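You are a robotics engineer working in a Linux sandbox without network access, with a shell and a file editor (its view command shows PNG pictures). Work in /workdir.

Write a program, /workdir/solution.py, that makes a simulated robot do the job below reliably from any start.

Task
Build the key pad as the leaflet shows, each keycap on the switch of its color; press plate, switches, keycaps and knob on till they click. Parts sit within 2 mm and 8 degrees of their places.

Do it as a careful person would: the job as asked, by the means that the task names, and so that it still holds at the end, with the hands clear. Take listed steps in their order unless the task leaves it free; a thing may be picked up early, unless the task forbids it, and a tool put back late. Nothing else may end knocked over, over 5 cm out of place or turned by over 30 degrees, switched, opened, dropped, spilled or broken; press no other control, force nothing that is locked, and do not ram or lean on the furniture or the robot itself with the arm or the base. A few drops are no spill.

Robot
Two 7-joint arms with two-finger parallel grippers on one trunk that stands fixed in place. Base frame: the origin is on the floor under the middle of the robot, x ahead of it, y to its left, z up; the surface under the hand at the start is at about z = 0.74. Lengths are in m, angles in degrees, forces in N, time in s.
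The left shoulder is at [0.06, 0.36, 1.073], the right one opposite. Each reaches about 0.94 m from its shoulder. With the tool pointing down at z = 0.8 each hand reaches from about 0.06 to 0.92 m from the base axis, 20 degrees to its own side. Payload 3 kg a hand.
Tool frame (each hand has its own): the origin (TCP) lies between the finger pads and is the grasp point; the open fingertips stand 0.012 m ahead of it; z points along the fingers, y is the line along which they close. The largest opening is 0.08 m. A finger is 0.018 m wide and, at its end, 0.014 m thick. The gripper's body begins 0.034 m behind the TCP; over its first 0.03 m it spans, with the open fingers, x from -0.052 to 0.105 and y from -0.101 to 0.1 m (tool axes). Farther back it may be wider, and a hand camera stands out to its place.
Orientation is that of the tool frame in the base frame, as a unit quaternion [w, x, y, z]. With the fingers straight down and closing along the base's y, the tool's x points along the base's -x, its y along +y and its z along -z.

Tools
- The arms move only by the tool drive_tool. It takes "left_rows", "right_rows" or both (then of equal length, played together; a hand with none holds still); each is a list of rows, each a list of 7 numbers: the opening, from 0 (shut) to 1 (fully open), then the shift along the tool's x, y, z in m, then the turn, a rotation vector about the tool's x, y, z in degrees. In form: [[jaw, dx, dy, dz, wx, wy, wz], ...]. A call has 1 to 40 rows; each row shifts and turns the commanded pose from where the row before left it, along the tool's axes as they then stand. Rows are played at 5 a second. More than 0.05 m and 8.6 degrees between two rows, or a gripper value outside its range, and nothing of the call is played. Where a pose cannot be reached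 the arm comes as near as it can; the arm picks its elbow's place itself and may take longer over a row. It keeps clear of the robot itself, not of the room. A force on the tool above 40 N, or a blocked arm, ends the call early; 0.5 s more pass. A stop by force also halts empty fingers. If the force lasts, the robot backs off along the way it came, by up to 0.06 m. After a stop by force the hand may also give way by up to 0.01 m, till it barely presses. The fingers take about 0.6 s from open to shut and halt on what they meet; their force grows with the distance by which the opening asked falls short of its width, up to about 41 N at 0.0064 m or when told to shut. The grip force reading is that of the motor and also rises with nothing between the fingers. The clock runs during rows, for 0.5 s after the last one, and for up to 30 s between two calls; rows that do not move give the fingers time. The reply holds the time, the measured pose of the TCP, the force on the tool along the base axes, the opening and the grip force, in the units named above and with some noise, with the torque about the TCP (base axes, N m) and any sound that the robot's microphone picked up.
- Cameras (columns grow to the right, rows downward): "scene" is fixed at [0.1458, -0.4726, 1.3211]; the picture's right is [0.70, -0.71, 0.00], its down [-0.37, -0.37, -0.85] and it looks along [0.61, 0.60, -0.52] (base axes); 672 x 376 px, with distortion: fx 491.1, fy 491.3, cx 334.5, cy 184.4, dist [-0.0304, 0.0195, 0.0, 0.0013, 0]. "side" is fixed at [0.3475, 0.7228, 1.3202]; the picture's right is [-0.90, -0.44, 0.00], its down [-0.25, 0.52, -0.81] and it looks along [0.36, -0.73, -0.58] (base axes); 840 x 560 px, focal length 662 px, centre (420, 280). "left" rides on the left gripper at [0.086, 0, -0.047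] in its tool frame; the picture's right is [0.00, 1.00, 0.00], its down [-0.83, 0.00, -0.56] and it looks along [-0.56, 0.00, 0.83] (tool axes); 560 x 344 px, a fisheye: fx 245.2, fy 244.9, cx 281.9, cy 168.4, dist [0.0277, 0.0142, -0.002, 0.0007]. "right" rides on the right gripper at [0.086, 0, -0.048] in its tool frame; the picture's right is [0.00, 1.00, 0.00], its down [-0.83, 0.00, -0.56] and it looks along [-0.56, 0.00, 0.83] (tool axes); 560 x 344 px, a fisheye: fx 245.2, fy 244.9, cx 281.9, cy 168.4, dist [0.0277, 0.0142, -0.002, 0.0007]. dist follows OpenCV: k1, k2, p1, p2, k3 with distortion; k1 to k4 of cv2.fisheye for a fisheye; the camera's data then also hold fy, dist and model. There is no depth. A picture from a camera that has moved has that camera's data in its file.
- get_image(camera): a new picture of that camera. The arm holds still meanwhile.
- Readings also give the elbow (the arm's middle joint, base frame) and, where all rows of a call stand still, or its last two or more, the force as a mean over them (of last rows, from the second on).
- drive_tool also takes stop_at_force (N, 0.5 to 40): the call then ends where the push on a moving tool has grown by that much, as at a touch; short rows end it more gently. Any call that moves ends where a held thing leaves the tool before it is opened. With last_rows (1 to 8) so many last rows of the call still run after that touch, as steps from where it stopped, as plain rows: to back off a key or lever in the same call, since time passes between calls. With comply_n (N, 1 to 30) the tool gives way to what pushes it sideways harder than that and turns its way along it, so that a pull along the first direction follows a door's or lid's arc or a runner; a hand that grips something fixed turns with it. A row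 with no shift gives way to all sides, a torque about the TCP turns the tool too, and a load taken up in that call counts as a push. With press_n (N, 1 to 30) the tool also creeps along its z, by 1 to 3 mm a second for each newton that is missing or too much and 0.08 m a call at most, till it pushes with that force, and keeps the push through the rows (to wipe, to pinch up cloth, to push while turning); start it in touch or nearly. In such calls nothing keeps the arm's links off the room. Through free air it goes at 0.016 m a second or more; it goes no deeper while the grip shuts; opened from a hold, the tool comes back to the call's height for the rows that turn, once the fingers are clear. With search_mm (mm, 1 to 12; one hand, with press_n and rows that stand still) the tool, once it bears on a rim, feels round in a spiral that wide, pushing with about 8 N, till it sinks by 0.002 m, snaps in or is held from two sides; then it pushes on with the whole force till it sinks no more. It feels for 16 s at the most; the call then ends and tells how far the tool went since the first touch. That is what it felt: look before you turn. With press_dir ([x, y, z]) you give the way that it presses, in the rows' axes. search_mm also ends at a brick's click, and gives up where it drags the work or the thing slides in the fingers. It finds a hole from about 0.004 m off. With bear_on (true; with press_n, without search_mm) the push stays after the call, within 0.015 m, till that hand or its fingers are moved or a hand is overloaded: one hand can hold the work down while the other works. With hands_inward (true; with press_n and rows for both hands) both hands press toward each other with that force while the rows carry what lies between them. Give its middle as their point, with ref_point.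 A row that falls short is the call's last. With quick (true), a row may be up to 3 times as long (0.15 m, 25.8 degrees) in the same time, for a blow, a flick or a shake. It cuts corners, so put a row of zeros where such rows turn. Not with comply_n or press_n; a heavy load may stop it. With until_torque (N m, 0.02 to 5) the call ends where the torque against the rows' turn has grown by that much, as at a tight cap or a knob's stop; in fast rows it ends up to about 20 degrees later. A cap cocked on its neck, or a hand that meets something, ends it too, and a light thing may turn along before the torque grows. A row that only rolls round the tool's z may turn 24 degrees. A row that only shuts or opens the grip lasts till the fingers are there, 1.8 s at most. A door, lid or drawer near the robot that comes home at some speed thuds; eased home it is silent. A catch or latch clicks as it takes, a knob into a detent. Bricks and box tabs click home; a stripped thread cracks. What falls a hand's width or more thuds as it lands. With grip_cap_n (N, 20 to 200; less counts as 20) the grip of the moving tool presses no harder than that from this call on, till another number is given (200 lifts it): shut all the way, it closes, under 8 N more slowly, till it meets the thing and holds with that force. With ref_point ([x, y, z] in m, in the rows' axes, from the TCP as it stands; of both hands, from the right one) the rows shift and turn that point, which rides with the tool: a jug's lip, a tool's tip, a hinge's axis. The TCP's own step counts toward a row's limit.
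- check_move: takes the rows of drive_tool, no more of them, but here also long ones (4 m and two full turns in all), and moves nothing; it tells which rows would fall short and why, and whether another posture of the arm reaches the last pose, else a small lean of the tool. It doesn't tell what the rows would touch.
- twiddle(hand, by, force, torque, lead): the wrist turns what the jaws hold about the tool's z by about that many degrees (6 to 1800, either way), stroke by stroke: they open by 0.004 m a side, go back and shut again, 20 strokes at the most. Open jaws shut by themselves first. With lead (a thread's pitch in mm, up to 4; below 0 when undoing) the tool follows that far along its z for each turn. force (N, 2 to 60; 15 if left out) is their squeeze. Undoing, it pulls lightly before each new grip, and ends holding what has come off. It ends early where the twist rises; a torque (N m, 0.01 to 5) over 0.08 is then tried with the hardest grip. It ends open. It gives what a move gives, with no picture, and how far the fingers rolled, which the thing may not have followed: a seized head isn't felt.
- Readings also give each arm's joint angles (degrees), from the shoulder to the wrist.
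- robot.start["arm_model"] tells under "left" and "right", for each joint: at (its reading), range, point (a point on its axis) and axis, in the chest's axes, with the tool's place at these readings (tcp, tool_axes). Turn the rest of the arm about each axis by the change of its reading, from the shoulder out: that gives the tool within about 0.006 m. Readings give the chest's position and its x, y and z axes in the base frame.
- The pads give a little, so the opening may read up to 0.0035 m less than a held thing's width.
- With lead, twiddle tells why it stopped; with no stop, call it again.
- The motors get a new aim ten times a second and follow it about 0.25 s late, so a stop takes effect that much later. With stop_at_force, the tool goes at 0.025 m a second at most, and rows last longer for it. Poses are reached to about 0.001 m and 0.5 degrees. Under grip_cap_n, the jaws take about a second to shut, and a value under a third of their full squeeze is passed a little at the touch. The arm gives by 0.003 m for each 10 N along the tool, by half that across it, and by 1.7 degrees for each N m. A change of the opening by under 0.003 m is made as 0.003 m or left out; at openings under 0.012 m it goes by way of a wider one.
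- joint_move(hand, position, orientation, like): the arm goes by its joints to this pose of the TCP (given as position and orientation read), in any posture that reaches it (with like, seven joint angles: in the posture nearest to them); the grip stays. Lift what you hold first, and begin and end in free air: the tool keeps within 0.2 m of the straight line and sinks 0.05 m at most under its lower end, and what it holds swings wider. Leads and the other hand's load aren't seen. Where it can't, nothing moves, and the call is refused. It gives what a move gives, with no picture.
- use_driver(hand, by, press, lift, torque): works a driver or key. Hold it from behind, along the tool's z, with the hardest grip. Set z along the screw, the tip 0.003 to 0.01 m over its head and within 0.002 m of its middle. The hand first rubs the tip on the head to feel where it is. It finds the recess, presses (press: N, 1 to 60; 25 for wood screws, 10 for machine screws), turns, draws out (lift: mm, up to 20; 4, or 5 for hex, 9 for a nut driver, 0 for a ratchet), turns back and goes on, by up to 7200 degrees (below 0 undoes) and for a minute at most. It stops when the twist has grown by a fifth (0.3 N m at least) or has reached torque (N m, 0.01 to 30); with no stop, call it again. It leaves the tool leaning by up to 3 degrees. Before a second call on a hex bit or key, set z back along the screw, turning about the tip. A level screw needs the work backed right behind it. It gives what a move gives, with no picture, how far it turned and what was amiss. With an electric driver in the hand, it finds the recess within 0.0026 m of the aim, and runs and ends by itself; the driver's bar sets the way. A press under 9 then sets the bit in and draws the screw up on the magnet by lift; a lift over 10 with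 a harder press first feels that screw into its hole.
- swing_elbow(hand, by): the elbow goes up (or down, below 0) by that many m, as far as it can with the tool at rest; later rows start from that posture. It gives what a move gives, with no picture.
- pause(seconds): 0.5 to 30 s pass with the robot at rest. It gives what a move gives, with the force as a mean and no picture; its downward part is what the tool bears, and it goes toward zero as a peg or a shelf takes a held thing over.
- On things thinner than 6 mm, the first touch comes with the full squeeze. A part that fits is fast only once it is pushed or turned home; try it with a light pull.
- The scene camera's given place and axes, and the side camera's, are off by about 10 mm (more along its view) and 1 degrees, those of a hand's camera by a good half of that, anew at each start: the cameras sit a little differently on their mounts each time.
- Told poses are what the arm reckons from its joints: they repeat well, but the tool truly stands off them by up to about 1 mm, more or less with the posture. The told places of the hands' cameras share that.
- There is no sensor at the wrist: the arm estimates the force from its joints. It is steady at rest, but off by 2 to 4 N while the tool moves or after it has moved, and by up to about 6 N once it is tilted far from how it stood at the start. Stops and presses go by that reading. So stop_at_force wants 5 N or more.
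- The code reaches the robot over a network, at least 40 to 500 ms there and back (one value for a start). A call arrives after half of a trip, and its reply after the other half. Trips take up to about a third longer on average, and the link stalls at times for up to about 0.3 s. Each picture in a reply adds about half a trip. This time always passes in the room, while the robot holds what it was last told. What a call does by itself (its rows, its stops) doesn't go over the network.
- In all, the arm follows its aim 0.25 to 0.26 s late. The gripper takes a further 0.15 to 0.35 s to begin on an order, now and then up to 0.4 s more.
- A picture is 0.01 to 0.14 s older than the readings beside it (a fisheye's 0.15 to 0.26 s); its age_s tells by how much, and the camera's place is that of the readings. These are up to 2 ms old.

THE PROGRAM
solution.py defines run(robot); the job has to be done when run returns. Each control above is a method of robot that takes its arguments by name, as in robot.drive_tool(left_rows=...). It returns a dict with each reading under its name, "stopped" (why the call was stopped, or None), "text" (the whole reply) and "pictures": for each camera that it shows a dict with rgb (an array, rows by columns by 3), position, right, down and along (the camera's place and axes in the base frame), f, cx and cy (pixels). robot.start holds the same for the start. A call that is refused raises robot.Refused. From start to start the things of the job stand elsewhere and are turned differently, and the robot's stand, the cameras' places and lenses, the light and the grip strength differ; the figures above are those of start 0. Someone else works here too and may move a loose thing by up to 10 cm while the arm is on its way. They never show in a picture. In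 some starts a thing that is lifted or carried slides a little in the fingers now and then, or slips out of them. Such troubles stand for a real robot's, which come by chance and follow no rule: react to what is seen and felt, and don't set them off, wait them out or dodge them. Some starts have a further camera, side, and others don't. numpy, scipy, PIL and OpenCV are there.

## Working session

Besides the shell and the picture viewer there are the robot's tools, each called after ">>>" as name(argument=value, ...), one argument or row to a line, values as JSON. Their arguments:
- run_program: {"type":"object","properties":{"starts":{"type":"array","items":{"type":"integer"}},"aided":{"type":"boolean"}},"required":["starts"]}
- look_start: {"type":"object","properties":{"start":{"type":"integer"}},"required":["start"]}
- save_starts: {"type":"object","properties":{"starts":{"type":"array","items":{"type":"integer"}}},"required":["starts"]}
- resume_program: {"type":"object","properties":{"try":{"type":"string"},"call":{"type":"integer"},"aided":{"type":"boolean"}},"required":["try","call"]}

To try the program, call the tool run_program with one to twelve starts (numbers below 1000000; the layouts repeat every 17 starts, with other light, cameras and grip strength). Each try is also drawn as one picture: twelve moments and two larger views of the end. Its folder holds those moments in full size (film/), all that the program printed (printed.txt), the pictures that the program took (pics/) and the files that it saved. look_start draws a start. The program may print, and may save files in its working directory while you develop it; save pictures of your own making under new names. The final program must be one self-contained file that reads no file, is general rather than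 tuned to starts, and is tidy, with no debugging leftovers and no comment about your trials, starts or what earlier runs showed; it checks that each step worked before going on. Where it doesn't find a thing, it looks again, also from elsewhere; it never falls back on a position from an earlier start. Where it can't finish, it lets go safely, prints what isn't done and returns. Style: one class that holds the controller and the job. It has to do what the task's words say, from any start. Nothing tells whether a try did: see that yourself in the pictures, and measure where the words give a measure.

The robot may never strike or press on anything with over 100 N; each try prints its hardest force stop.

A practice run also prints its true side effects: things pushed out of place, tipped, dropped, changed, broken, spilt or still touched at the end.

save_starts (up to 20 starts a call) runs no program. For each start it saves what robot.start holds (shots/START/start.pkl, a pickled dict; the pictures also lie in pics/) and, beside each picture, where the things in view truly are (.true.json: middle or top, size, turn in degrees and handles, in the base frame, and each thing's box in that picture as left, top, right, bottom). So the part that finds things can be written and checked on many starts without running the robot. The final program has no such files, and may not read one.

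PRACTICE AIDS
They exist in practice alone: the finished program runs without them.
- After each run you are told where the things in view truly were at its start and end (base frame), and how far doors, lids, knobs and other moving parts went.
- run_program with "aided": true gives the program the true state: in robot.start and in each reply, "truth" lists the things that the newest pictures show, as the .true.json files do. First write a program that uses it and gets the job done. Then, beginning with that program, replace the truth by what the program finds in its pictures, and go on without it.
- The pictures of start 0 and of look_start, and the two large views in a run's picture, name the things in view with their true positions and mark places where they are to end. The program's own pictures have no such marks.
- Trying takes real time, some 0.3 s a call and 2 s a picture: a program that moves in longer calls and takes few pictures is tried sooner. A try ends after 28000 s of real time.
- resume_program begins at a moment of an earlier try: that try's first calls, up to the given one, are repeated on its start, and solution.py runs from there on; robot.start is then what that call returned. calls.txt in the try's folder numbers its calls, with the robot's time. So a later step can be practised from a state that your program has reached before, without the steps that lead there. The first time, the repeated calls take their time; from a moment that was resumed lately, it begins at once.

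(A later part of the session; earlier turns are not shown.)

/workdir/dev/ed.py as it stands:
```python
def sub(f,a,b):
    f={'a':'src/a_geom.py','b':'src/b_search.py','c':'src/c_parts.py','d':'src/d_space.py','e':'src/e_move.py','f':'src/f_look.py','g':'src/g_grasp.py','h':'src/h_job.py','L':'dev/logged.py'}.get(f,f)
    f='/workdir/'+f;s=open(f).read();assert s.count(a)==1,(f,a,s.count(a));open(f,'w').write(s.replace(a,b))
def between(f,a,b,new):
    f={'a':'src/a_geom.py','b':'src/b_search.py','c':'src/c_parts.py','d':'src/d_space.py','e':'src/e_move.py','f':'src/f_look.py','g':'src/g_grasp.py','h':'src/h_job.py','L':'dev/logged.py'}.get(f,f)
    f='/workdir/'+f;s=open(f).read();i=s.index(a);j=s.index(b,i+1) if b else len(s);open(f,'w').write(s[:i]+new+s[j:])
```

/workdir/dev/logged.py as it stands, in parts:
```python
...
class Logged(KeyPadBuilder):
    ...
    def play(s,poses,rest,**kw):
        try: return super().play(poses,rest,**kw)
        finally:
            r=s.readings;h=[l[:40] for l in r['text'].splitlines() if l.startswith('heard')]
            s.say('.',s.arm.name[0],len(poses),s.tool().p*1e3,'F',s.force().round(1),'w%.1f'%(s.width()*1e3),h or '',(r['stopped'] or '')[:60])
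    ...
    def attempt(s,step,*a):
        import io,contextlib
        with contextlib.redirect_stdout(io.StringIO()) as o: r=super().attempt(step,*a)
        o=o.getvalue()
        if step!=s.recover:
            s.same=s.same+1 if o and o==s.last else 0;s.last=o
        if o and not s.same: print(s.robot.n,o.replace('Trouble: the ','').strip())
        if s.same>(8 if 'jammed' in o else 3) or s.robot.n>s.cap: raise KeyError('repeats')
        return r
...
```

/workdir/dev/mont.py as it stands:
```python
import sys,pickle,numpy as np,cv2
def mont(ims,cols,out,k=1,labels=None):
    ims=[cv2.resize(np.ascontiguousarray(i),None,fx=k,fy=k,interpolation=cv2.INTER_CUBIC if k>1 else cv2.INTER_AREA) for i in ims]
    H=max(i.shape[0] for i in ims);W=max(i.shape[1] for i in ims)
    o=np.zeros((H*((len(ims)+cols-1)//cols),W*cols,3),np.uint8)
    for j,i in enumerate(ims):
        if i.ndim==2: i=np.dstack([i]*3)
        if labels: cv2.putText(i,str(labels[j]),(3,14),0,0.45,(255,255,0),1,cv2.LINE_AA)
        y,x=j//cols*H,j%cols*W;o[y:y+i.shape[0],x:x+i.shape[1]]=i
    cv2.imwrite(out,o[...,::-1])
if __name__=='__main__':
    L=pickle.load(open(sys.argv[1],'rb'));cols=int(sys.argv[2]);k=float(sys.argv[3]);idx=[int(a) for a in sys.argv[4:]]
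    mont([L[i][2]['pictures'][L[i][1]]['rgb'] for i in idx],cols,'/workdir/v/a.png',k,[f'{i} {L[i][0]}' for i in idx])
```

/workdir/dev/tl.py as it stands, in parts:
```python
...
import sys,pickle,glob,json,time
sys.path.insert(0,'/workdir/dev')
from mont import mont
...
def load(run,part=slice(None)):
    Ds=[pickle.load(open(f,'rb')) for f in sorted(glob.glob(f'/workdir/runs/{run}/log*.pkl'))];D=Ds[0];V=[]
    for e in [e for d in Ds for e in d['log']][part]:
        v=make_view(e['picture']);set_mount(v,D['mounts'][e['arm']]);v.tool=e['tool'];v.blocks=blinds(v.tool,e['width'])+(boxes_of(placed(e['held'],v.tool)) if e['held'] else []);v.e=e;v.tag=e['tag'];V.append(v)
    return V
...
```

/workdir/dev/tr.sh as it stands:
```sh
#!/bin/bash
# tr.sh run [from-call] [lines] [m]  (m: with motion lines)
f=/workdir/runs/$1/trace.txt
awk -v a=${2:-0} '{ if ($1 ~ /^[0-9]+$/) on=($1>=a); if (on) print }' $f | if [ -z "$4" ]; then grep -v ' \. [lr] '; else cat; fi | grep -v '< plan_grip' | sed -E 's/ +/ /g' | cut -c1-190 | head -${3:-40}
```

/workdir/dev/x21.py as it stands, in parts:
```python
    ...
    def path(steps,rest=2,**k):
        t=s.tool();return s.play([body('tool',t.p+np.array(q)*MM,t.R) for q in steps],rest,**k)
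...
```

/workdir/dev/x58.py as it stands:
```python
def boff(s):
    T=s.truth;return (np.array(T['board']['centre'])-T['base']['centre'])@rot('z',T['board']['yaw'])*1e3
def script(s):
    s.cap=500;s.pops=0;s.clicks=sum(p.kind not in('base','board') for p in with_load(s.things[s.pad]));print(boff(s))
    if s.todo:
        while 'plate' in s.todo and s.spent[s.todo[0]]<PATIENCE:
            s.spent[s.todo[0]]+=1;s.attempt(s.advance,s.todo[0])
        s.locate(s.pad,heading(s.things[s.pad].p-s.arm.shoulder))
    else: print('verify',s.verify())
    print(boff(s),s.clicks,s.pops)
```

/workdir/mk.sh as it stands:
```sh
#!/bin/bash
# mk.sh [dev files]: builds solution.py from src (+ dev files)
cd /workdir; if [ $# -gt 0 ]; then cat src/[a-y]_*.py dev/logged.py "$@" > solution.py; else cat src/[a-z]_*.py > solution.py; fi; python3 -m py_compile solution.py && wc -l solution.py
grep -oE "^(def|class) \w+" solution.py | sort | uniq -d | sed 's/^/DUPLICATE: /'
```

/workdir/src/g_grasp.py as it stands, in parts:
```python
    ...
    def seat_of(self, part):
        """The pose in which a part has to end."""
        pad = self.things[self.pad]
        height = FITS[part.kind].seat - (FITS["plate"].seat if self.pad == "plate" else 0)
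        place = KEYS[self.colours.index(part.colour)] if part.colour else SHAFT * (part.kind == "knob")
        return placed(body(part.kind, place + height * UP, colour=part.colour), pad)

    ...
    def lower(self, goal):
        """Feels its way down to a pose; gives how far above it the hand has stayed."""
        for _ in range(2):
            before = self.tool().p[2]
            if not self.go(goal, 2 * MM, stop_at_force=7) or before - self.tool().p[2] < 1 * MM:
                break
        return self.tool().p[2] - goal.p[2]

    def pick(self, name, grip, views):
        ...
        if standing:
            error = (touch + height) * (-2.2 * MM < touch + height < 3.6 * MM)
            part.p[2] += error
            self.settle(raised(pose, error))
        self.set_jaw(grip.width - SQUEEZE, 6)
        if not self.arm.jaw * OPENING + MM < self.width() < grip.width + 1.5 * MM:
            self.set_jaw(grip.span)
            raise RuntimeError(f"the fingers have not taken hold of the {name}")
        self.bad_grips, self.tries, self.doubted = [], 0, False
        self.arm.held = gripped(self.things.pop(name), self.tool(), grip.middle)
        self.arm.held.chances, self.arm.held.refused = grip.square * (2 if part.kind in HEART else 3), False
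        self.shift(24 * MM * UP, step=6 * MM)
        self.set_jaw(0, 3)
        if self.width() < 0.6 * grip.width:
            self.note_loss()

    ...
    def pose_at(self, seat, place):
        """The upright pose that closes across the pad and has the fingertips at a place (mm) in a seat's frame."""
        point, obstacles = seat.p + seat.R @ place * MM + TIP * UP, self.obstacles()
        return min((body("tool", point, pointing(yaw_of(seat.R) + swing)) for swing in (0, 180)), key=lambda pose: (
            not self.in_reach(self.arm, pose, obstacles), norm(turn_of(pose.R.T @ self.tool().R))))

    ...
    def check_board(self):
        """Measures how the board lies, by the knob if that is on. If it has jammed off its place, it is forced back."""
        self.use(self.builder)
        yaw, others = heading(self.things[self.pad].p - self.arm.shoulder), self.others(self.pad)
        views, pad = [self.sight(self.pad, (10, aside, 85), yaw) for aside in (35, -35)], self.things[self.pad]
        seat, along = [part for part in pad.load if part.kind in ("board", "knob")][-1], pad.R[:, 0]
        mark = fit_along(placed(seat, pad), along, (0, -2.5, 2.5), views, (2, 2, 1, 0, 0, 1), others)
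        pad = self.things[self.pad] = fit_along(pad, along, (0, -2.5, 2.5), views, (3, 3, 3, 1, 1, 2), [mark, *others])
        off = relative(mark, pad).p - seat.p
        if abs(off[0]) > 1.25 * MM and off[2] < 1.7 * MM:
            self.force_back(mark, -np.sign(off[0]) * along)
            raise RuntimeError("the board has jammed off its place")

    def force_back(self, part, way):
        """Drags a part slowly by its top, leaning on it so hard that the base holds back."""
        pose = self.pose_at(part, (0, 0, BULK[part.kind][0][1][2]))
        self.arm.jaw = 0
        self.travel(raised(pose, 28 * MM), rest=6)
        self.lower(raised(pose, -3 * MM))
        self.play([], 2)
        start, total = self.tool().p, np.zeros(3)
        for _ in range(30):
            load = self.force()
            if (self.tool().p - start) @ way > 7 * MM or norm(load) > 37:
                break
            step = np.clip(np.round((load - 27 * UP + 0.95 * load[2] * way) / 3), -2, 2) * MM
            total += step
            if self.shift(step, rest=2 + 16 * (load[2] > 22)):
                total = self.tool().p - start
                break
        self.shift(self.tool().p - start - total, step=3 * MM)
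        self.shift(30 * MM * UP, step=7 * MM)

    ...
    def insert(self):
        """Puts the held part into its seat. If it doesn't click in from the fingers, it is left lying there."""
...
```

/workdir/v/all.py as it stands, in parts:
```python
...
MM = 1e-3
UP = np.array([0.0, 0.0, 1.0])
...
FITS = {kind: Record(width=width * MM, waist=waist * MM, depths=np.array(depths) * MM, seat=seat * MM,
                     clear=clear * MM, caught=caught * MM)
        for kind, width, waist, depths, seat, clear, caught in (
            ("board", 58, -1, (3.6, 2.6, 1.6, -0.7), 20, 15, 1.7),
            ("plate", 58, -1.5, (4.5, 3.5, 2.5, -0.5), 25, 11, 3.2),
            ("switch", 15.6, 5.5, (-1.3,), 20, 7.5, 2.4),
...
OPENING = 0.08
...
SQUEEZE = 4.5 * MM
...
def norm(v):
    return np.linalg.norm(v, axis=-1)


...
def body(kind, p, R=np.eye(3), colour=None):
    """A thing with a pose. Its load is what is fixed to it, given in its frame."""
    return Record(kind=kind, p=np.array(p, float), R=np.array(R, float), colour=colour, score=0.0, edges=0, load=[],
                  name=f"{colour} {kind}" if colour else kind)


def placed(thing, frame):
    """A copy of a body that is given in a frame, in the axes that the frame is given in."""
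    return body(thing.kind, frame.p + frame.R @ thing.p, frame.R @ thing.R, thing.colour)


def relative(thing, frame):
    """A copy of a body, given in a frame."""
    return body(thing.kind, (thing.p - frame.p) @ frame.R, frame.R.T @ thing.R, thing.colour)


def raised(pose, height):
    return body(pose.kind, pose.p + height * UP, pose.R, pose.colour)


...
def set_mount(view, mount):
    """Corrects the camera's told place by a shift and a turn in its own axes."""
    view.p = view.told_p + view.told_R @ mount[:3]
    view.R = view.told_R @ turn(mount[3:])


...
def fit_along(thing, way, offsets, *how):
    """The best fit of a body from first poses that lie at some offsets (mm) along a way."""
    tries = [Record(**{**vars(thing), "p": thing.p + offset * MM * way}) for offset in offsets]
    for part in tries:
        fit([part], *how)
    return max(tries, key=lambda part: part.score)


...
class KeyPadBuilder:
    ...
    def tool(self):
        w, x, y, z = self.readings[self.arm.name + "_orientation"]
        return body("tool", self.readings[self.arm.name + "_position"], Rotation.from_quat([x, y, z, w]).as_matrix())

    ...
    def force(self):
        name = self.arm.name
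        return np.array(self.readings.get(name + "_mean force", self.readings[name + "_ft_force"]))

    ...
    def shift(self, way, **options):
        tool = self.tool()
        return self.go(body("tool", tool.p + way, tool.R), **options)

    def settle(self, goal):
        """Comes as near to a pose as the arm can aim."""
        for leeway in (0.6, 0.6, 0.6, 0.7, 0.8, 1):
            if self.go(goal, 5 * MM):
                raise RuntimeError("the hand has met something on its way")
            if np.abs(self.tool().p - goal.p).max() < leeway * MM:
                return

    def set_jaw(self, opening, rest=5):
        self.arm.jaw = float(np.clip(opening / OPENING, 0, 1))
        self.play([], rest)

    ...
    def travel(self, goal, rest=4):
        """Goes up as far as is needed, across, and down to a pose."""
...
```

```bash
cd /workdir; dev/tr.sh 081_start21 15 150 m | grep -v -E 'match|locate|track' | cut -c1-130 | sed -n '1,32p;62,90p'; cd dev; cat > t_off.py <<'EOF'
import sys
from tl import *
def direct(pad,views,others):
    seat, along = [part for part in pad.load if part.kind in ("board", "knob")][-1], pad.R[:, 0]
    mark = fit_along(placed(seat, pad), along, (0, -2.5, 2.5), views, (2, 2, 1, 0, 0, 1), others)
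    pad = fit_along(pad, along, (0, -2.5, 2.5), views, (3, 3, 3, 1, 1, 2), [mark, *others])
    return ((relative(mark, pad).p - seat.p)*1e3).round(1),'%.2f %.2f'%(mark.score,pad.score)
V=load(sys.argv[1])
for k,(a,v) in enumerate(zip(V,V[1:])):
    if a.tag==v.tag=='check_board' and v.e['call']==a.e['call']+2:
        for w in(a,v): set_mount(w,w.e['mount'])
        T=v.e['truth'];print(k,v.e['call'],(np.array(T['board']['centre'])-T['base']['centre'])*1e3,*direct(v.e['things'][v.e['pad']],[a,v],[]))
EOF
python3 t_off.py 081_start21; python3 t_off.py 080_start21
```

```text
 15 6 283 > force_back [<board [ 642.36 -226.27 757.91] y-7.4 t1.5 s0.93>, [-991.16 131.38 18.44]]
 16 6 286 . r 4 [ 642.1 -226.9 798.9] F [-1.1 1. 1.6] w0.0 
 17 6 290 . r 17 [ 641.9 -225.7 771.7] F [-0.2 1.2 2.4] w0.0 stopped in row 17 (right hand): the force on the tool change
 18 6 291 . r 3 [ 641.8 -225.8 771.7] F [-0.1 1.2 2.1] w0.0 stopped in row 3 (right hand): the force on the tool changed
 19 6 292 . r 0 [ 641.9 -225.7 771.7] F [-0.1 1.2 2.2] w0.0 
 20 6 294 . r 1 [ 641.9 -225.7 771.6] F [-1.6 0.9 6.1] w0.0 
 21 6 295 . r 1 [ 641.8 -225.7 771.6] F [ 2.2 -0.8 8.8] w0.0 
 22 6 296 . r 1 [ 641.4 -225.5 771.8] F [ 6.7 -1.1 10.8] w0.0 
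 23 6 297 . r 1 [ 641.3 -225.5 771.7] F [ 5.7 -1.9 14.7] w0.0 
 24 6 298 . r 1 [ 641.2 -225.5 771.7] F [ 9.9 -1. 16.9] w0.0 
 25 6 300 . r 1 [ 640.9 -225.4 771.7] F [11.6 -1.5 19.7] w0.0 
 26 6 301 . r 1 [ 640.2 -225. 771.5] F [14.9 -0.6 22.3] w0.0 
 27 6 305 . r 1 [ 638.4 -224.5 771.6] F [15. -3.2 24.7] w0.0 
 28 6 310 . r 1 [ 636.6 -224.5 771.5] F [15.7 -2.5 25.4] w0.0 
 29 6 314 . r 1 [ 635. -224.1 771.4] F [16. -1.2 25. ] w0.0 
 30 6 317 . r 7 [ 635.9 -223.4 771.7] F [-0.6 0.7 2.1] w0.0 
 31 6 319 . r 5 [ 635.7 -223.9 802. ] F [-0.5 1.3 0.6] w0.0 
 31 6 319 ! check_board RuntimeError('the board has jammed off its place')
 31 6 319 > recover []
 31 6 319 > check_board []
 32 6 321 . r 4 [ 655.5 -256.9 824.5] F [-0.6 0.8 1.6] w0.0 
 34 7 323 . r 4 [ 642.6 -188.2 823. ] F [-0.4 -0.8 0.9] w0.0 
 35 8 323 > force_back [<board [ 640.27 -225.59 758.11] y-7.5 t1.2 s0.98>, [-990.99 133.1 14.96]]
 36 8 326 . r 4 [ 640.4 -225.6 798. ] F [-0.5 1.1 -0. ] w0.0 
 37 8 329 . r 16 [ 639.7 -225. 771.8] F [-1.2 0.5 3.6] w0.0 stopped in row 16 (right hand): the force on the tool change
 38 8 331 . r 3 [ 639.9 -225.2 771.8] F [-0.6 0.6 3.5] w0.0 stopped in row 4 (right hand): the force on the tool changed
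 39 8 332 . r 0 [ 640. -225.1 771.8] F [-0.7 0.4 3.8] w0.0 
 40 8 333 . r 1 [ 640. -225.2 771.7] F [-0.3 1.3 6.8] w0.0 
 41 8 334 . r 1 [ 639.9 -225.1 771.7] F [ 0.7 -1.6 10.4] w0.0 
 42 8 335 . r 1 [ 639.5 -225. 771.7] F [ 5.7 -1.9 12.4] w0.0 
 43 8 336 . r 1 [ 638.7 -224.9 771.6] F [ 7.9 -2.1 15.6] w0.0 
 44 8 338 . r 1 [ 638.1 -225. 771.6] F [10. -0.7 18.4] w0.0 
 71 10 397 ! check_board RuntimeError('the board has jammed off its place')
 71 10 397 > recover []
 71 10 397 > check_board []
 72 10 399 . r 4 [ 653.1 -256.3 824.5] F [-0.8 1.6 0.1] w0.0 
 74 11 401 . r 3 [ 634.9 -189.4 825.7] F [0.1 0.2 1.2] w0.0 
 75 12 401 > force_back [<board [ 636.35 -224.92 757.85] y-7.6 t1.0 s0.98>, [-990.93 133.64 14.12]]
 76 12 404 . r 4 [ 636.2 -224.5 797.9] F [1.2 0.6 1.2] w0.0 
 77 12 408 . r 16 [ 636.9 -224.5 771.8] F [-0.7 0.8 2.3] w0.0 stopped in row 17 (right hand): the force on the tool change
 78 12 409 . r 3 [ 636.9 -224.6 771.8] F [-0.2 1. 2.3] w0.0 stopped in row 3 (right hand): the force on the tool changed
 79 12 410 . r 0 [ 636.9 -224.5 771.8] F [-0.4 0.9 2.6] w0.0 
 80 12 411 . r 1 [ 636.9 -224.5 771.7] F [1.4 0.9 5.5] w0.0 
 81 12 412 . r 1 [ 636.8 -224.5 771.7] F [ 1.6 -1. 9.3] w0.0 
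 82 12 414 . r 1 [ 636.8 -224.5 771.7] F [ 4.1 -1.3 12.4] w0.0 
 83 12 415 . r 1 [ 636.6 -224.5 771.6] F [ 8.6 -0.3 14.8] w0.0 
 84 12 416 . r 1 [ 635.6 -224.2 771.6] F [10.7 -2.1 18.2] w0.0 
 85 12 417 . r 1 [ 635.2 -224.1 771.6] F [12.9 -2.6 21.3] w0.0 
 86 12 418 . r 1 [ 634.7 -224. 771.6] F [15. -3. 24.3] w0.0 
 87 12 423 . r 1 [ 633.1 -223.5 771.5] F [15.9 -1.7 25.7] w0.0 
 88 12 427 . r 1 [ 631.1 -223.1 771.3] F [16. -2.1 26.1] w0.0 
 89 12 432 . r 1 [ 628.8 -222.7 771.4] F [16.6 -1.5 26.1] w0.0 
 90 12 434 . r 7 [ 629.8 -222.1 771.8] F [-0.4 0.3 2.6] w0.0 
 91 12 436 . r 5 [ 629.4 -222.1 801.2] F [-0.6 0.2 -0.1] w0.0 
 91 12 436 ! check_board RuntimeError('the board has jammed off its place')
 91 12 436 > recover []
 91 12 436 > check_board []
 92 12 438 . r 4 [ 651.7 -256.3 824.7] F [-2. 1.8 -0.3] w0.0 
 94 13 440 . r 3 [ 634.5 -188.8 824.7] F [-1.9 0.1 1.1] w0.0 
 95 14 440 > force_back [<board [ 634.44 -224.55 758.04] y-7.6 t0.9 s0.99>, [-990.93 133.86 11.84]]
 96 14 443 . r 4 [ 634.1 -224.3 799.1] F [-1. 0.7 0.6] w0.0 
2 11 [ 4. -1. 15.] [ 3.9 -0.8 -1.4] 0.98 0.88
3 13 [ 4. -1. 15.] [ 3.7 -0.1 -2.9] 0.62 0.88
4 15 [ 4. -1. 15.] [ 3.7 -0.6 -1.5] 0.81 0.86
6 35 [ 4. -1. 15.] [ 3.3 -0.4 -1.4] 0.86 0.81
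8 55 [ 3. -1. 15.] [ 3.1 -0.4 -1.7] 0.90 0.88
10 75 [ 3. -1. 15.] [ 2.3 -0.4 -1.4] 0.70 0.89
12 95 [ 3.  0. 15.] [ 1.8 -0.3 -1.3] 0.78 0.86
14 115 [ 2. -1. 15.] [ 1.5 -0.3 -1.4] 0.84 0.88
2 11 [ 4. -1. 15.] [ 3.8 -0.6 -1.5] 0.93 0.85
3 13 [ 4. -1. 15.] [ 4.4 -0.3 -2.4] 0.64 0.88
4 15 [ 4. -1. 15.] [ 3.8 -0.5 -1.5] 0.83 0.82
6 43 [ 4. -1. 15.] [ 3.5 -0.5 -1.5] 0.84 0.85
7 45 [ 4. -1. 15.] [ 3.8  0.2 -3. ] 0.59 0.89
8 47 [ 4. -1. 15.] [ 3.3 -0.4 -1.5] 0.88 0.84
10 73 [ 3. -1. 15.] [ 2.7 -0.5 -1.3] 0.68 0.86
12 101 [ 2.  0. 15.] [ 2.4 -0.5 -1.5] 0.69 0.88
14 130 [ 2. -1. 15.] [ 1.8 -0.4 -1.5] 0.81 0.88
```

```bash
cd /workdir && cat > v/e1.py <<'EOF'
import sys;sys.path.insert(0,'/workdir/dev')
from ed import *
sub('g','''        if abs(off[0]) > 1.25 * MM and off[2] < 1.7 * MM:
            self.force_back(mark, -np.sign(off[0]) * along)
''','''        # A board that has been freed lies on the other side of its play.
        self.jam = np.sign(off[0]) * ((abs(off[0]) > 1.25 * MM or off[0] * self.jam > 0.6 * MM) and off[2] < 1.7 * MM)
        if self.jam:
            self.force_back(mark, -self.jam * along)
''')
sub('g','load - 27 * UP + 0.95 * load[2] * way','load - 30 * UP + 0.8 * load[2] * way')
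sub('g','rest=2 + 16 * (load[2] > 22)','rest=2 + 34 * (load[2] > 24)')
sub('g','''        for _ in range(30):
            load = self.force()''','''        for _ in range(18):
            load = self.force()''')
sub('e','self.bad_grips, self.tries, self.doubted = [], 0, False','self.bad_grips, self.tries, self.doubted, self.jam = [], 0, False, 0')
sub('L',"if s.same>(8 if 'jammed' in o else 3) or","if s.same>(8 if 'jammed' in s.last else 3) or")
EOF
python3 v/e1.py; python3 dev/mkres.py 077_start20 60 dev/x58.py
```

```text
2068 solution.py
call 322 t 623.9 locate
```

>>> resume_program(
  try="077_start20",
  call=322,
  aided=true,
)

```text
start 20: the program ran to its end; ended at 971 s after 160 calls; force stops 0; side effects: none; picture: runs/082_start20/film.png
truly, at the start (base frame, m): pad base middle [0.72, 0.118, 0.754], turned -87.0 degrees; pad circuit board middle [0.746, 0.308, 0.768], turned -92.0 degrees; switch plate middle [0.651, 0.312, 0.757], turned -92.0 degrees; red switch middle [0.607, -0.064, 0.752], turned 87.0 degrees; yellow switch middle [0.615, -0.125, 0.752], turned -90.0 degrees; blue switch middle [0.658, -0.161, 0.752], turned -8.0 degrees; green switch middle [0.646, -0.045, 0.752], turned -38.0 degrees; orange switch middle [0.684, 0.009, 0.748], turned 90.0 degrees; purple switch middle [0.615, -0.081, 0.752], turned -90.0 degrees; red keycap middle [0.608, -0.156, 0.749], turned -7.0 degrees; yellow keycap middle [0.685, -0.082, 0.749], turned 14.0 degrees; blue keycap middle [0.739, -0.026, 0.749], turned 11.0 degrees; green keycap middle [0.722, -0.096, 0.749], turned 85.0 degrees; orange keycap middle [0.677, -0.126, 0.749], turned -29.0 degrees; purple keycap middle [0.68, -0.045, 0.749], turned -165.0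 degrees; volume knob middle [0.733, -0.162, 0.752], turned 115.0 degrees
truly, at the end (base frame, m): pad base middle [0.719, 0.126, 0.754], turned -87.0 degrees; pad circuit board middle [0.72, 0.124, 0.769], turned -87.0 degrees; switch plate middle [0.719, 0.126, 0.763], turned -87.0 degrees; red switch middle [0.607, -0.064, 0.752], turned 87.0 degrees; yellow switch middle [0.615, -0.125, 0.752], turned -90.0 degrees; blue switch middle [0.658, -0.161, 0.752], turned -8.0 degrees; green switch middle [0.646, -0.045, 0.752], turned -38.0 degrees; orange switch middle [0.684, 0.009, 0.748], turned 90.0 degrees; purple switch middle [0.615, -0.081, 0.752], turned -90.0 degrees; red keycap middle [0.608, -0.156, 0.749], turned -7.0 degrees; yellow keycap middle [0.685, -0.082, 0.749], turned 14.0 degrees; blue keycap middle [0.739, -0.026, 0.749], turned 11.0 degrees; green keycap middle [0.722, -0.096, 0.749], turned 85.0 degrees; orange keycap middle [0.677, -0.126, 0.749], turned -29.0 degrees; purple keycap middle [0.68, -0.045, 0.749], turned -165.0 degrees; volume knob middle [0.722, 0.078, 0.777], turned 131.0 degrees
[ 1.   -0.03 15.  ]
21 board has jammed off its place.
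verify ['freeing the board']
[ 2.05  0.89 15.  ] 2 0
calls 160 todo []
```

```bash
cd /workdir; dev/tr.sh 082_start20 0 150 m | grep -v -E 'match|locate|track' | cut -c1-130 | sed -n '1,60p'; cd dev; python3 t_off.py 082_start20
```

```text
 2 2 624 > verify []
 2 2 624 > check_board []
 3 2 626 . l 3 [715.3 81.6 850.6] F [ 0.6 -0.8 0. ] w0.0 
 5 3 628 . l 3 [739.3 147. 850.8] F [ 0.3 -1.2 0.7] w0.0 
 6 4 628 > force_back [<knob [719.71 70.39 769.4 ] y-87.5 t0.2 s0.80>, [-42.84 999.08 -1.97]]
 7 4 632 . l 12 [720. 70.1 856.4] F [ 0.1 -1.3 1.1] w0.0 
 8 4 634 . l 2 [719.5 71. 826.1] F [ 0.4 -0.3 -0.3] w0.0 
 9 4 638 . l 16 [719.4 69.2 797.9] F [ 0.2 -1.6 1.8] w0.0 stopped in row 17 (left hand): the force on the tool changed
 10 4 639 . l 2 [719.5 69.4 797.9] F [-1.4 -2.8 6.8] w0.0 
 11 4 640 . l 0 [719.5 69.4 797.9] F [-1.2 -2.8 6.7] w0.0 
 12 4 641 . l 1 [719.7 69.4 797.9] F [-2.9 -2.2 10.2] w0.0 
 13 4 642 . l 1 [719.7 70.1 797.8] F [ 0.1 -5.9 12. ] w0.0 
 14 4 644 . l 1 [719.7 70.3 797.8] F [-1. -6.2 15.4] w0.0 
 15 4 645 . l 1 [719.6 71.3 797.7] F [ 1.7 -7.6 17.8] w0.0 
 16 4 646 . l 1 [719.7 71.8 797.7] F [-0.9 -8.4 21.3] w0.0 
 17 4 647 . l 1 [719.5 73.4 797.8] F [ 1.3 -9.5 24. ] w0.0 
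 18 4 655 . l 1 [719.6 75.2 797.9] F [ 0.4 -9.3 26.9] w0.0 
 19 4 663 . l 1 [720.1 77. 798. ] F [-0.1 -9.9 28.5] w0.0 
 20 4 665 . l 6 [720.8 76.8 797.9] F [-2.9 -0.4 6.9] w0.0 
 21 4 667 . l 5 [720.6 77.5 825.3] F [-0.1 0.1 -1.1] w0.0 
 21 4 667 ! check_board RuntimeError('the board has jammed off its place')
 21 4 667 > recover []
 21 4 667 > check_board []
 22 4 670 . l 12 [715.7 81.8 880. ] F [ 0.7 -0.4 -0.8] w0.0 
 23 4 672 . l 2 [714.9 80.8 850.4] F [ 1.2 -0.4 -0.6] w0.0 
 25 5 674 . l 4 [739.4 147.9 850.9] F [ 0.1 -1.3 -0.4] w0.0 
 26 6 674 > force_back [<knob [720.01 71.43 769.09] y-87.5 t0.2 s0.85>, [-42.95 999.08 -1.49]]
 27 6 678 . l 12 [719.9 72.1 855.8] F [-0.2 0.4 -0.7] w0.0 
 28 6 680 . l 2 [720.1 71.4 825.7] F [ 0.8 -0.4 1. ] w0.0 
 29 6 684 . l 16 [720.7 71.1 797.9] F [-0.7 0.3 5.2] w0.0 
 30 6 685 . l 0 [720.7 71. 797.9] F [-0.6 0.4 5.4] w0.0 
 31 6 686 . l 1 [720.7 71.3 797.9] F [-0.7 -2.1 7.8] w0.0 
 32 6 687 . l 1 [720.7 71.3 797.9] F [-0.4 -3.1 10.9] w0.0 
 33 6 688 . l 1 [721.3 72.3 797.8] F [-1.8 -4.8 14. ] w0.0 
 34 6 690 . l 1 [721. 73.3 797.8] F [ 1. -6.6 15.5] w0.0 
 35 6 691 . l 1 [721.2 74. 798. ] F [-1. -8. 19.2] w0.0 
 36 6 692 . l 1 [721. 75.7 797.8] F [ 2. -9.2 20.2] w0.0 
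 37 6 693 . l 1 [721.3 76.9 797.8] F [ 0.2 -9.6 25.5] w0.0 
 38 6 701 . l 1 [721.6 78.2 797.7] F [ 0.1 -10.6 27.2] w0.0 
 39 6 704 . l 7 [722. 78. 797.9] F [-0.4 -0.7 3.6] w0.0 
 40 6 706 . l 5 [721.2 77.7 825. ] F [-0.3 -0.9 -0.3] w0.0 
 40 6 706 ! check_board RuntimeError('the board has jammed off its place')
 40 6 706 > recover []
 40 6 706 > check_board []
 41 6 709 . l 12 [715.4 82.6 880.8] F [ 0.5 -0.7 -0.2] w0.0 
 42 6 710 . l 2 [715.3 82.6 849.9] F [ 1.2 -0.2 0.7] w0.0 
 44 7 713 . l 4 [740.2 148.9 850.7] F [-0.3 0.2 0.4] w0.0 
 45 8 713 > force_back [<knob [720.33 71.89 768.94] y-87.4 t0.1 s0.85>, [-44.53 999.01 -0.99]]
 46 8 716 . l 12 [720. 71.8 855.5] F [ 1.1 -0.8 -0.6] w0.0 
 47 8 718 . l 2 [721. 71.5 826.1] F [ 0.1 -1.2 0.7] w0.0 
 48 8 722 . l 16 [719.5 71.5 798.2] F [ 0.7 -1.2 3.6] w0.0 
 49 8 723 . l 0 [719.5 71.5 798.2] F [ 0.7 -1.3 3.6] w0.0 
 50 8 724 . l 1 [719.5 71.5 798.2] F [-1.2 -0.5 7.3] w0.0 
 51 8 726 . l 1 [719.7 72. 798. ] F [-1.2 -4.1 10. ] w0.0 
 52 8 727 . l 1 [719.6 72.1 798. ] F [ 0.8 -5.3 12.3] w0.0 
 53 8 728 . l 1 [719.9 73. 797.9] F [-0.4 -6.4 15.7] w0.0 
 54 8 729 . l 1 [719.9 73.6 797.8] F [-1.3 -8.1 18.5] w0.0 
 55 8 730 . l 1 [719.9 75.1 797.7] F [ 1.1 -9.6 21.2] w0.0 
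 56 8 732 . l 1 [719.7 76.1 797.7] F [ 0.1 -10.7 24.4] w0.0 
 57 8 740 . l 1 [720.2 78. 797.8] F [ -1.1 -10.9 27.5] w0.0 
2 6 [ 0. -1. 15.] [ 1.2 -0.3  0.1] 0.82 0.99
4 26 [ 0. -1. 15.] [ 1.3 -0.1 -0.3] 0.85 1.00
6 45 [ 0. -2. 15.] [ 1.5 -0.1 -0.3] 0.85 0.98
8 65 [ 0. -2. 15.] [ 1.7  0.1 -0.6] 0.83 0.99
10 85 [ 0. -2. 15.] [ 1.9  0.3 -0.8] 0.83 0.99
12 105 [ 0. -2. 15.] [ 1.7  0.1 -0.6] 0.83 0.98
14 125 [ 0. -2. 15.] [ 1.4 -0.1 -0.3] 0.85 0.99
16 145 [ 1. -2. 15.] [ 1.3 -0.1 -0.3] 0.82 0.99
```

```bash
cd /workdir; cat > v/e1.py <<'EOF'
import sys;sys.path.insert(0,'/workdir/dev')
from ed import *
between('g','            self.force_back(mark, -self.jam * along)','    def correct_height','''            pose = self.pose_at(self.seat_of(body("knob", 0 * UP)), (off[0] / MM, 0, 4))
            self.force_back(pose, -self.jam * along, FITS["knob"].width if mark.kind == "knob" else 6 * MM)
            raise RuntimeError("the board has jammed off its place")

    def force_back(self, pose, way, width):
        """Grips the shaft or its knob and drags it slowly along, leaning on it so hard that the base holds back."""
        self.arm.jaw = (width + 12 * MM) / OPENING
        self.travel(raised(pose, 25 * MM), rest=6)
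        self.settle(raised(pose, 15 * MM))
        if self.lower(pose) < 2 * MM:
            self.set_jaw(width - SQUEEZE)
            self.set_jaw(0, 3)
            start, total = self.tool().p, np.zeros(3)
            for _ in range(20):
                load = self.force()
                if (self.tool().p - start) @ way > 8 * MM or norm(load) > 37:
                    break
                step = np.clip(np.round((load - 28 * UP + 0.8 * load[2] * way) / 3), -2, 2) * MM
                total += step
                if self.shift(step, rest=2 + 28 * (load[2] > 23)):
                    total = self.tool().p - start
                    break
            self.shift(self.tool().p - start - total, step=3 * MM)
            self.set_jaw(width + 12 * MM)
        self.shift(30 * MM * UP, step=7 * MM)

''')
EOF
python3 v/e1.py; sed -i 's/s.cap=500/s.cap=150/' dev/x58.py; python3 dev/mkres.py 077_start20 60 dev/x58.py
```

```text
2071 solution.py
call 322 t 623.9 locate
```

>>> resume_program(
  try="077_start20",
  call=322,
  aided=true,
)

```text
start 20: the program ran to its end; ended at 1068 s after 159 calls; force stops 0; side effects: none; picture: runs/083_start20/film.png
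truly, at the start (base frame, m): pad base middle [0.72, 0.118, 0.754], turned -87.0 degrees; pad circuit board middle [0.746, 0.308, 0.768], turned -92.0 degrees; switch plate middle [0.651, 0.312, 0.757], turned -92.0 degrees; red switch middle [0.607, -0.064, 0.752], turned 87.0 degrees; yellow switch middle [0.615, -0.125, 0.752], turned -90.0 degrees; blue switch middle [0.658, -0.161, 0.752], turned -8.0 degrees; green switch middle [0.646, -0.045, 0.752], turned -38.0 degrees; orange switch middle [0.684, 0.009, 0.748], turned 90.0 degrees; purple switch middle [0.615, -0.081, 0.752], turned -90.0 degrees; red keycap middle [0.608, -0.156, 0.749], turned -7.0 degrees; yellow keycap middle [0.685, -0.082, 0.749], turned 14.0 degrees; blue keycap middle [0.739, -0.026, 0.749], turned 11.0 degrees; green keycap middle [0.722, -0.096, 0.749], turned 85.0 degrees; orange keycap middle [0.677, -0.126, 0.749], turned -29.0 degrees; purple keycap middle [0.68, -0.045, 0.749], turned -165.0 degrees; volume knob middle [0.733, -0.162, 0.752], turned 115.0 degrees
truly, at the end (base frame, m): pad base middle [0.717, 0.146, 0.754], turned -88.0 degrees; pad circuit board middle [0.716, 0.146, 0.77], turned -88.0 degrees; switch plate middle [0.717, 0.146, 0.763], turned -88.0 degrees; red switch middle [0.607, -0.064, 0.752], turned 87.0 degrees; yellow switch middle [0.615, -0.125, 0.752], turned -90.0 degrees; blue switch middle [0.658, -0.161, 0.752], turned -8.0 degrees; green switch middle [0.646, -0.045, 0.752], turned -38.0 degrees; orange switch middle [0.684, 0.009, 0.748], turned 90.0 degrees; purple switch middle [0.615, -0.081, 0.752], turned -90.0 degrees; red keycap middle [0.608, -0.156, 0.749], turned -7.0 degrees; yellow keycap middle [0.685, -0.082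, 0.749], turned 14.0 degrees; blue keycap middle [0.739, -0.026, 0.749], turned 11.0 degrees; green keycap middle [0.722, -0.096, 0.749], turned 85.0 degrees; orange keycap middle [0.677, -0.126, 0.749], turned -29.0 degrees; purple keycap middle [0.68, -0.045, 0.749], turned -165.0 degrees; volume knob middle [0.718, 0.1, 0.778], turned 165.0 degrees
[ 1.   -0.03 15.  ]
31 board has jammed off its place.
Traceback (most recent call last):
  File "solution.py", line 1919, in attempt
    step(*details)
    ~~~~^^^^^^^^^^
  File "solution.py", line 2029, in g
    try: r=f(s,*a,**k)
           ~^^^^^^^^^^
  File "solution.py", line 1707, in check_board
    raise RuntimeError("the board has jammed off its place")
RuntimeError: the board has jammed off its place

During handling of the above exception, another exception occurred:

Traceback (most recent call last):
  File "solution.py", line 2003, in attempt
    with contextlib.redirect_stdout(io.StringIO()) as o: r=super().attempt(step,*a)
                                                           ~~~~~~~~~~~~~~~^^^^^^^^^
  File "solution.py", line 1924, in attempt
    self.attempt(self.recover)
    ~~~~~~~~~~~~^^^^^^^^^^^^^^
  File "solution.py", line 2008, in attempt
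    if s.same>(8 if 'jammed' in s.last else 3) or s.robot.n>s.cap: raise KeyError('repeats')
                                                                   ^^^^^^^^^^^^^^^^^^^^^^^^^
KeyError: 'repeats'
calls 159 todo []
```

```bash
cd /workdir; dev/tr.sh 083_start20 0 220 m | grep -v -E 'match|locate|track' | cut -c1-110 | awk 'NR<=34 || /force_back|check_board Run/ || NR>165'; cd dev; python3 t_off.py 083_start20
```

```text
 2 2 624 > verify []
 2 2 624 > check_board []
 3 2 626 . l 3 [715. 81.2 850.8] F [ 0.7 -0.8 0.1] w0.0 
 5 3 628 . l 4 [739.1 146.9 850.8] F [-0.3 -0.8 0.1] w0.0 
 6 4 628 > force_back [<tool [720.15 70.34 785.63] y92.6 t180.0 s0.00>, [-42.25 999.1 -2.17], 0.0208]
 7 4 632 . l 12 [720.7 70.6 840.2] F [-0.1 -0.8 -0.2] w33.0 
 8 4 634 . l 2 [719.8 70.1 810.6] F [ 0.9 -1. -0.7] w33.0 
 9 4 635 . l 3 [719.9 69.9 800.9] F [ 0.6 -0.9 0. ] w33.0 
 10 4 638 . l 8 [719.8 70. 785.4] F [ 0.1 -1.4 1.2] w33.0 
 11 4 640 . l 0 [720. 70. 785.6] F [ 0.2 -1.5 1.2] w20.3 
 12 4 642 . l 0 [720. 70. 785.6] F [-0.1 -1.5 1. ] w20.0 
 13 4 643 . l 1 [720. 70. 785.6] F [-1.9 -0.6 4.7] w20.0 
 14 4 644 . l 1 [720. 70. 785.6] F [-1.1 -1.6 7.5] w20.0 
 15 4 645 . l 1 [720. 70. 785.6] F [-0.2 -2.6 10.2] w20.0 
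 16 4 646 . l 1 [720. 70.1 785.6] F [-3.1 -5. 13.7] w20.0 
 17 4 648 . l 1 [719.9 70.1 785.6] F [ 1.9 -9.2 14.6] w20.0 
 18 4 649 . l 1 [720. 70.2 785.6] F [-1.6 -9.2 18.8] w20.0 
 19 4 650 . l 1 [719.9 70.3 785.5] F [ -0.5 -12.4 20.8] w20.0 
 20 4 651 . l 1 [719.9 70.9 785. ] F [ 0.5 -13.4 23. ] w20.0 
 21 4 652 . l 1 [719.8 73.2 782. ] F [ 0.5 -14.2 23.2] w20.0 
 22 4 659 . l 1 [719.7 74.6 780.7] F [ 1.2 -11.9 21.6] w19.5 
 23 4 660 . l 1 [719.7 74.7 780.6] F [ 0.6 -14.7 24.8] w19.5 
 24 4 667 . l 1 [719.6 75.6 780.8] F [ 0.3 -16.4 26.2] w19.5 
 25 4 674 . l 1 [719.7 76.5 780.8] F [ 0.1 -18.5 27.6] w19.5 
 26 4 681 . l 1 [719.8 77. 780.6] F [ 0.1 -18.5 27.7] w19.5 
 27 4 687 . l 1 [719.9 77.7 780.7] F [ 0.2 -18.9 27.7] w19.5 
 28 4 694 . l 1 [719.6 78.6 780.8] F [ 2.6 -20.3 27. ] w19.5 
 29 4 697 . l 8 [719.7 78.6 780.9] F [-1.3 0.5 3.1] w19.5 
 30 4 698 . l 0 [719.7 78.7 779.8] F [ 0.1 -0.3 1.7] w32.5 
 31 4 700 . l 5 [719.6 78.8 809.9] F [-0.2 0.9 0. ] w32.5 
 31 4 700 ! check_board RuntimeError('the board has jammed off its place')
 31 4 700 > recover []
 31 4 700 > check_board []
 32 4 704 . l 12 [715.7 81.2 880.5] F [ 0.1 -0.8 -1. ] w32.5 
 36 6 708 > force_back [<tool [719.31 74.7 785.54] y92.3 t180.0 s0.00>, [-38.86 999.24 -1.06], 0.0208]
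 64 6 795 ! check_board RuntimeError('the board has jammed off its place')
 69 8 802 > force_back [<tool [718.97 80.2 785.69] y92.2 t180.0 s0.00>, [-37.39 999.3 -0.71], 0.0208]
 94 8 881 ! check_board RuntimeError('the board has jammed off its place')
 99 10 888 > force_back [<tool [718.96 85.4 785.74] y92.2 t180.0 s0.00>, [-37.62 999.29 -0.48], 0.0208]
 125 10 962 ! check_board RuntimeError('the board has jammed off its place')
 130 12 969 > force_back [<tool [718.4 88.94 785.63] y92.0 t180.0 s0.00>, [-36.21 999.34 0.05], 0.0208]
 159 12 1068 . l 5 [717.3 100.1 817.4] F [ 0.6 -0.8 -1.3] w33.3 
 159 12 1068 ! check_board RuntimeError('the board has jammed off its place')
 159 12 1068 > recover []
 159 12 1068 ! verify KeyError('repeats')
2 6 [ 0. -1. 15.] [ 1.4 -0.1 -0.2] 0.88 0.99
4 36 [ 0. -2. 15.] [ 1.4 -0.  -0.2] 0.79 0.98
6 69 [ 0. -1. 15.] [ 1.2 -0.1 -0.1] 0.82 0.98
8 99 [ 0. -1. 15.] [ 1.  -0.3  0.1] 0.81 0.98
10 130 [ 1. -1. 15.] [ 1.5  0.2 -0.6] 0.84 0.98
```

```bash
cd /workdir && dev/tr.sh 083_start20 130 40 m | grep -v -E 'match|locate|track' | cut -c1-130; dev/tr.sh 083_start20 78 20 m | grep -v -E 'match|locate|track' | cut -c1-130
```

```text
 130 12 969 > force_back [<tool [718.4 88.94 785.63] y92.0 t180.0 s0.00>, [-36.21 999.34 0.05], 0.0208]
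 131 12 972 . l 13 [718.3 88.6 840.5] F [ 0.7 -0.8 0.2] w32.5 
 132 12 974 . l 2 [717.8 89.1 811.1] F [ 0.6 -0.7 0.1] w32.5 
 133 12 976 . l 3 [719.2 88.8 801.2] F [ 0.5 -0.7 -0.3] w32.5 
 134 12 977 . l 1 [718.3 88.9 800.1] F [ 0.8 -1.1 -0.4] w32.5 
 135 12 980 . l 8 [718.3 89. 786.4] F [ 0.6 -0.6 -0.6] w32.5 
 136 12 982 . l 0 [718.4 89. 786.5] F [ 0.7 -0.7 -0.6] w19.5 
 137 12 983 . l 0 [718.4 89. 786.5] F [ 0.5 -0.7 -0.6] w19.2 
 138 12 984 . l 1 [718.5 89. 786.5] F [-1.4 0.1 3.1] w19.2 
 139 12 986 . l 1 [718.5 89. 786.5] F [-2.2 -1.3 6.2] w19.2 
 140 12 987 . l 1 [718.5 89. 786.5] F [ 0.1 -1.8 8.7] w19.2 
 141 12 988 . l 1 [718.4 89.1 786.6] F [-0.3 -5.9 11.4] w19.2 
 142 12 989 . l 1 [718.4 89.1 786.6] F [ 0.6 -6.9 14.1] w19.2 
 143 12 990 . l 1 [718.5 89.2 786.5] F [-3.2 -6.7 18.3] w19.2 
 144 12 992 . l 1 [718.5 89.2 786.5] F [ -1.6 -10.1 20.7] w19.2 
 145 12 993 . l 1 [718.4 89.4 786.5] F [ 4.6 -14.5 21.9] w19.2 
 146 12 994 . l 1 [718.4 89.5 786.5] F [ 0.9 -14.4 25.9] w19.2 
 147 12 1001 . l 1 [718.6 90.2 786.7] F [ -1.4 -16.5 27.8] w19.2 
 148 12 1007 . l 1 [718.5 91. 786.6] F [ 3.2 -19.7 26.2] w19.2 
 149 12 1014 . l 1 [718.3 91.7 786.6] F [ -0. -17.7 28.9] w19.2 
 150 12 1021 . l 1 [718.3 92.4 786.7] F [ 0.4 -20.1 28.4] w19.2 
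 151 12 1028 . l 1 [718.6 93.3 786.8] F [ 0.2 -20. 28.4] w19.2 
 152 12 1035 . l 1 [718.5 94. 786.6] F [ -0. -20. 28.4] w19.2 
 153 12 1041 . l 1 [718.6 94.7 786.9] F [ -0.2 -20. 28.4] w19.2 
 154 12 1048 . l 1 [718.6 95.5 786.8] F [ -0.3 -20.4 28.3] w19.2 
 155 12 1055 . l 1 [718.3 96.1 786.8] F [ 1.8 -21.9 27.4] w19.2 
 156 12 1062 . l 1 [718.6 100. 787.2] F [ -0.2 -17.6 28.8] w19.2 
 157 12 1064 . l 8 [717.9 99.6 787.3] F [ 1.8 -2. -1. ] w19.2 
 158 12 1066 . l 0 [717.9 99.6 787.3] F [ 0.1 -1.2 -1.4] w33.3 
 159 12 1068 . l 5 [717.3 100.1 817.4] F [ 0.6 -0.8 -1.3] w33.3 
 159 12 1068 ! check_board RuntimeError('the board has jammed off its place')
 159 12 1068 > recover []
 159 12 1068 ! verify KeyError('repeats')
 78 8 819 . l 1 [719.4 79.9 785.9] F [ 1.6 -4.9 9.8] w19.5 
 79 8 820 . l 1 [719.4 79.9 785.9] F [ 0.3 -6.4 13. ] w19.5 
 80 8 821 . l 1 [719.4 80. 785.9] F [ 0.9 -7.4 15.7] w19.5 
 81 8 823 . l 1 [719.5 80.1 785.8] F [-2.3 -9.7 19.4] w19.5 
 82 8 824 . l 1 [719.4 80.2 785.8] F [ 1.4 -12.7 21.1] w19.5 
 83 8 825 . l 1 [719.3 80.5 785.2] F [ 0.5 -14. 23.4] w19.5 
 84 8 832 . l 1 [719.4 81.3 784.7] F [ -0.9 -15.3 27.3] w19.5 
 85 8 838 . l 1 [719.3 82. 785. ] F [ 3. -18.4 25.7] w19.5 
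 86 8 845 . l 1 [719.3 82.7 784.8] F [ -0.9 -17.5 27. ] w19.5 
 87 8 852 . l 1 [719.2 86.4 780.7] F [ 4. -15.8 21.7] w19.5 
 88 8 853 . l 1 [719.2 86.5 780.7] F [ 1.9 -15.6 23.9] w19.5 
 89 8 860 . l 1 [719.2 86.8 780.8] F [ -0.8 -15.4 26.2] w19.5 
 90 8 867 . l 1 [719.3 87.7 780.8] F [ 3.2 -18.3 26.2] w19.5 
 91 8 874 . l 1 [719.2 88.4 780.8] F [ 0.6 -18.6 28.5] w19.5 
 92 8 876 . l 8 [719.2 88.5 780.8] F [ 2.9 -2.7 2.4] w19.5 
 93 8 879 . l 0 [718.7 89.2 779.9] F [ 1.5 -1.4 0.7] w32.5 
 94 8 881 . l 5 [718.6 89. 809.9] F [-0.3 -0.8 -1.2] w32.5 
 94 8 881 ! check_board RuntimeError('the board has jammed off its place')
 94 8 881 > recover []
 94 8 881 > check_board []
```

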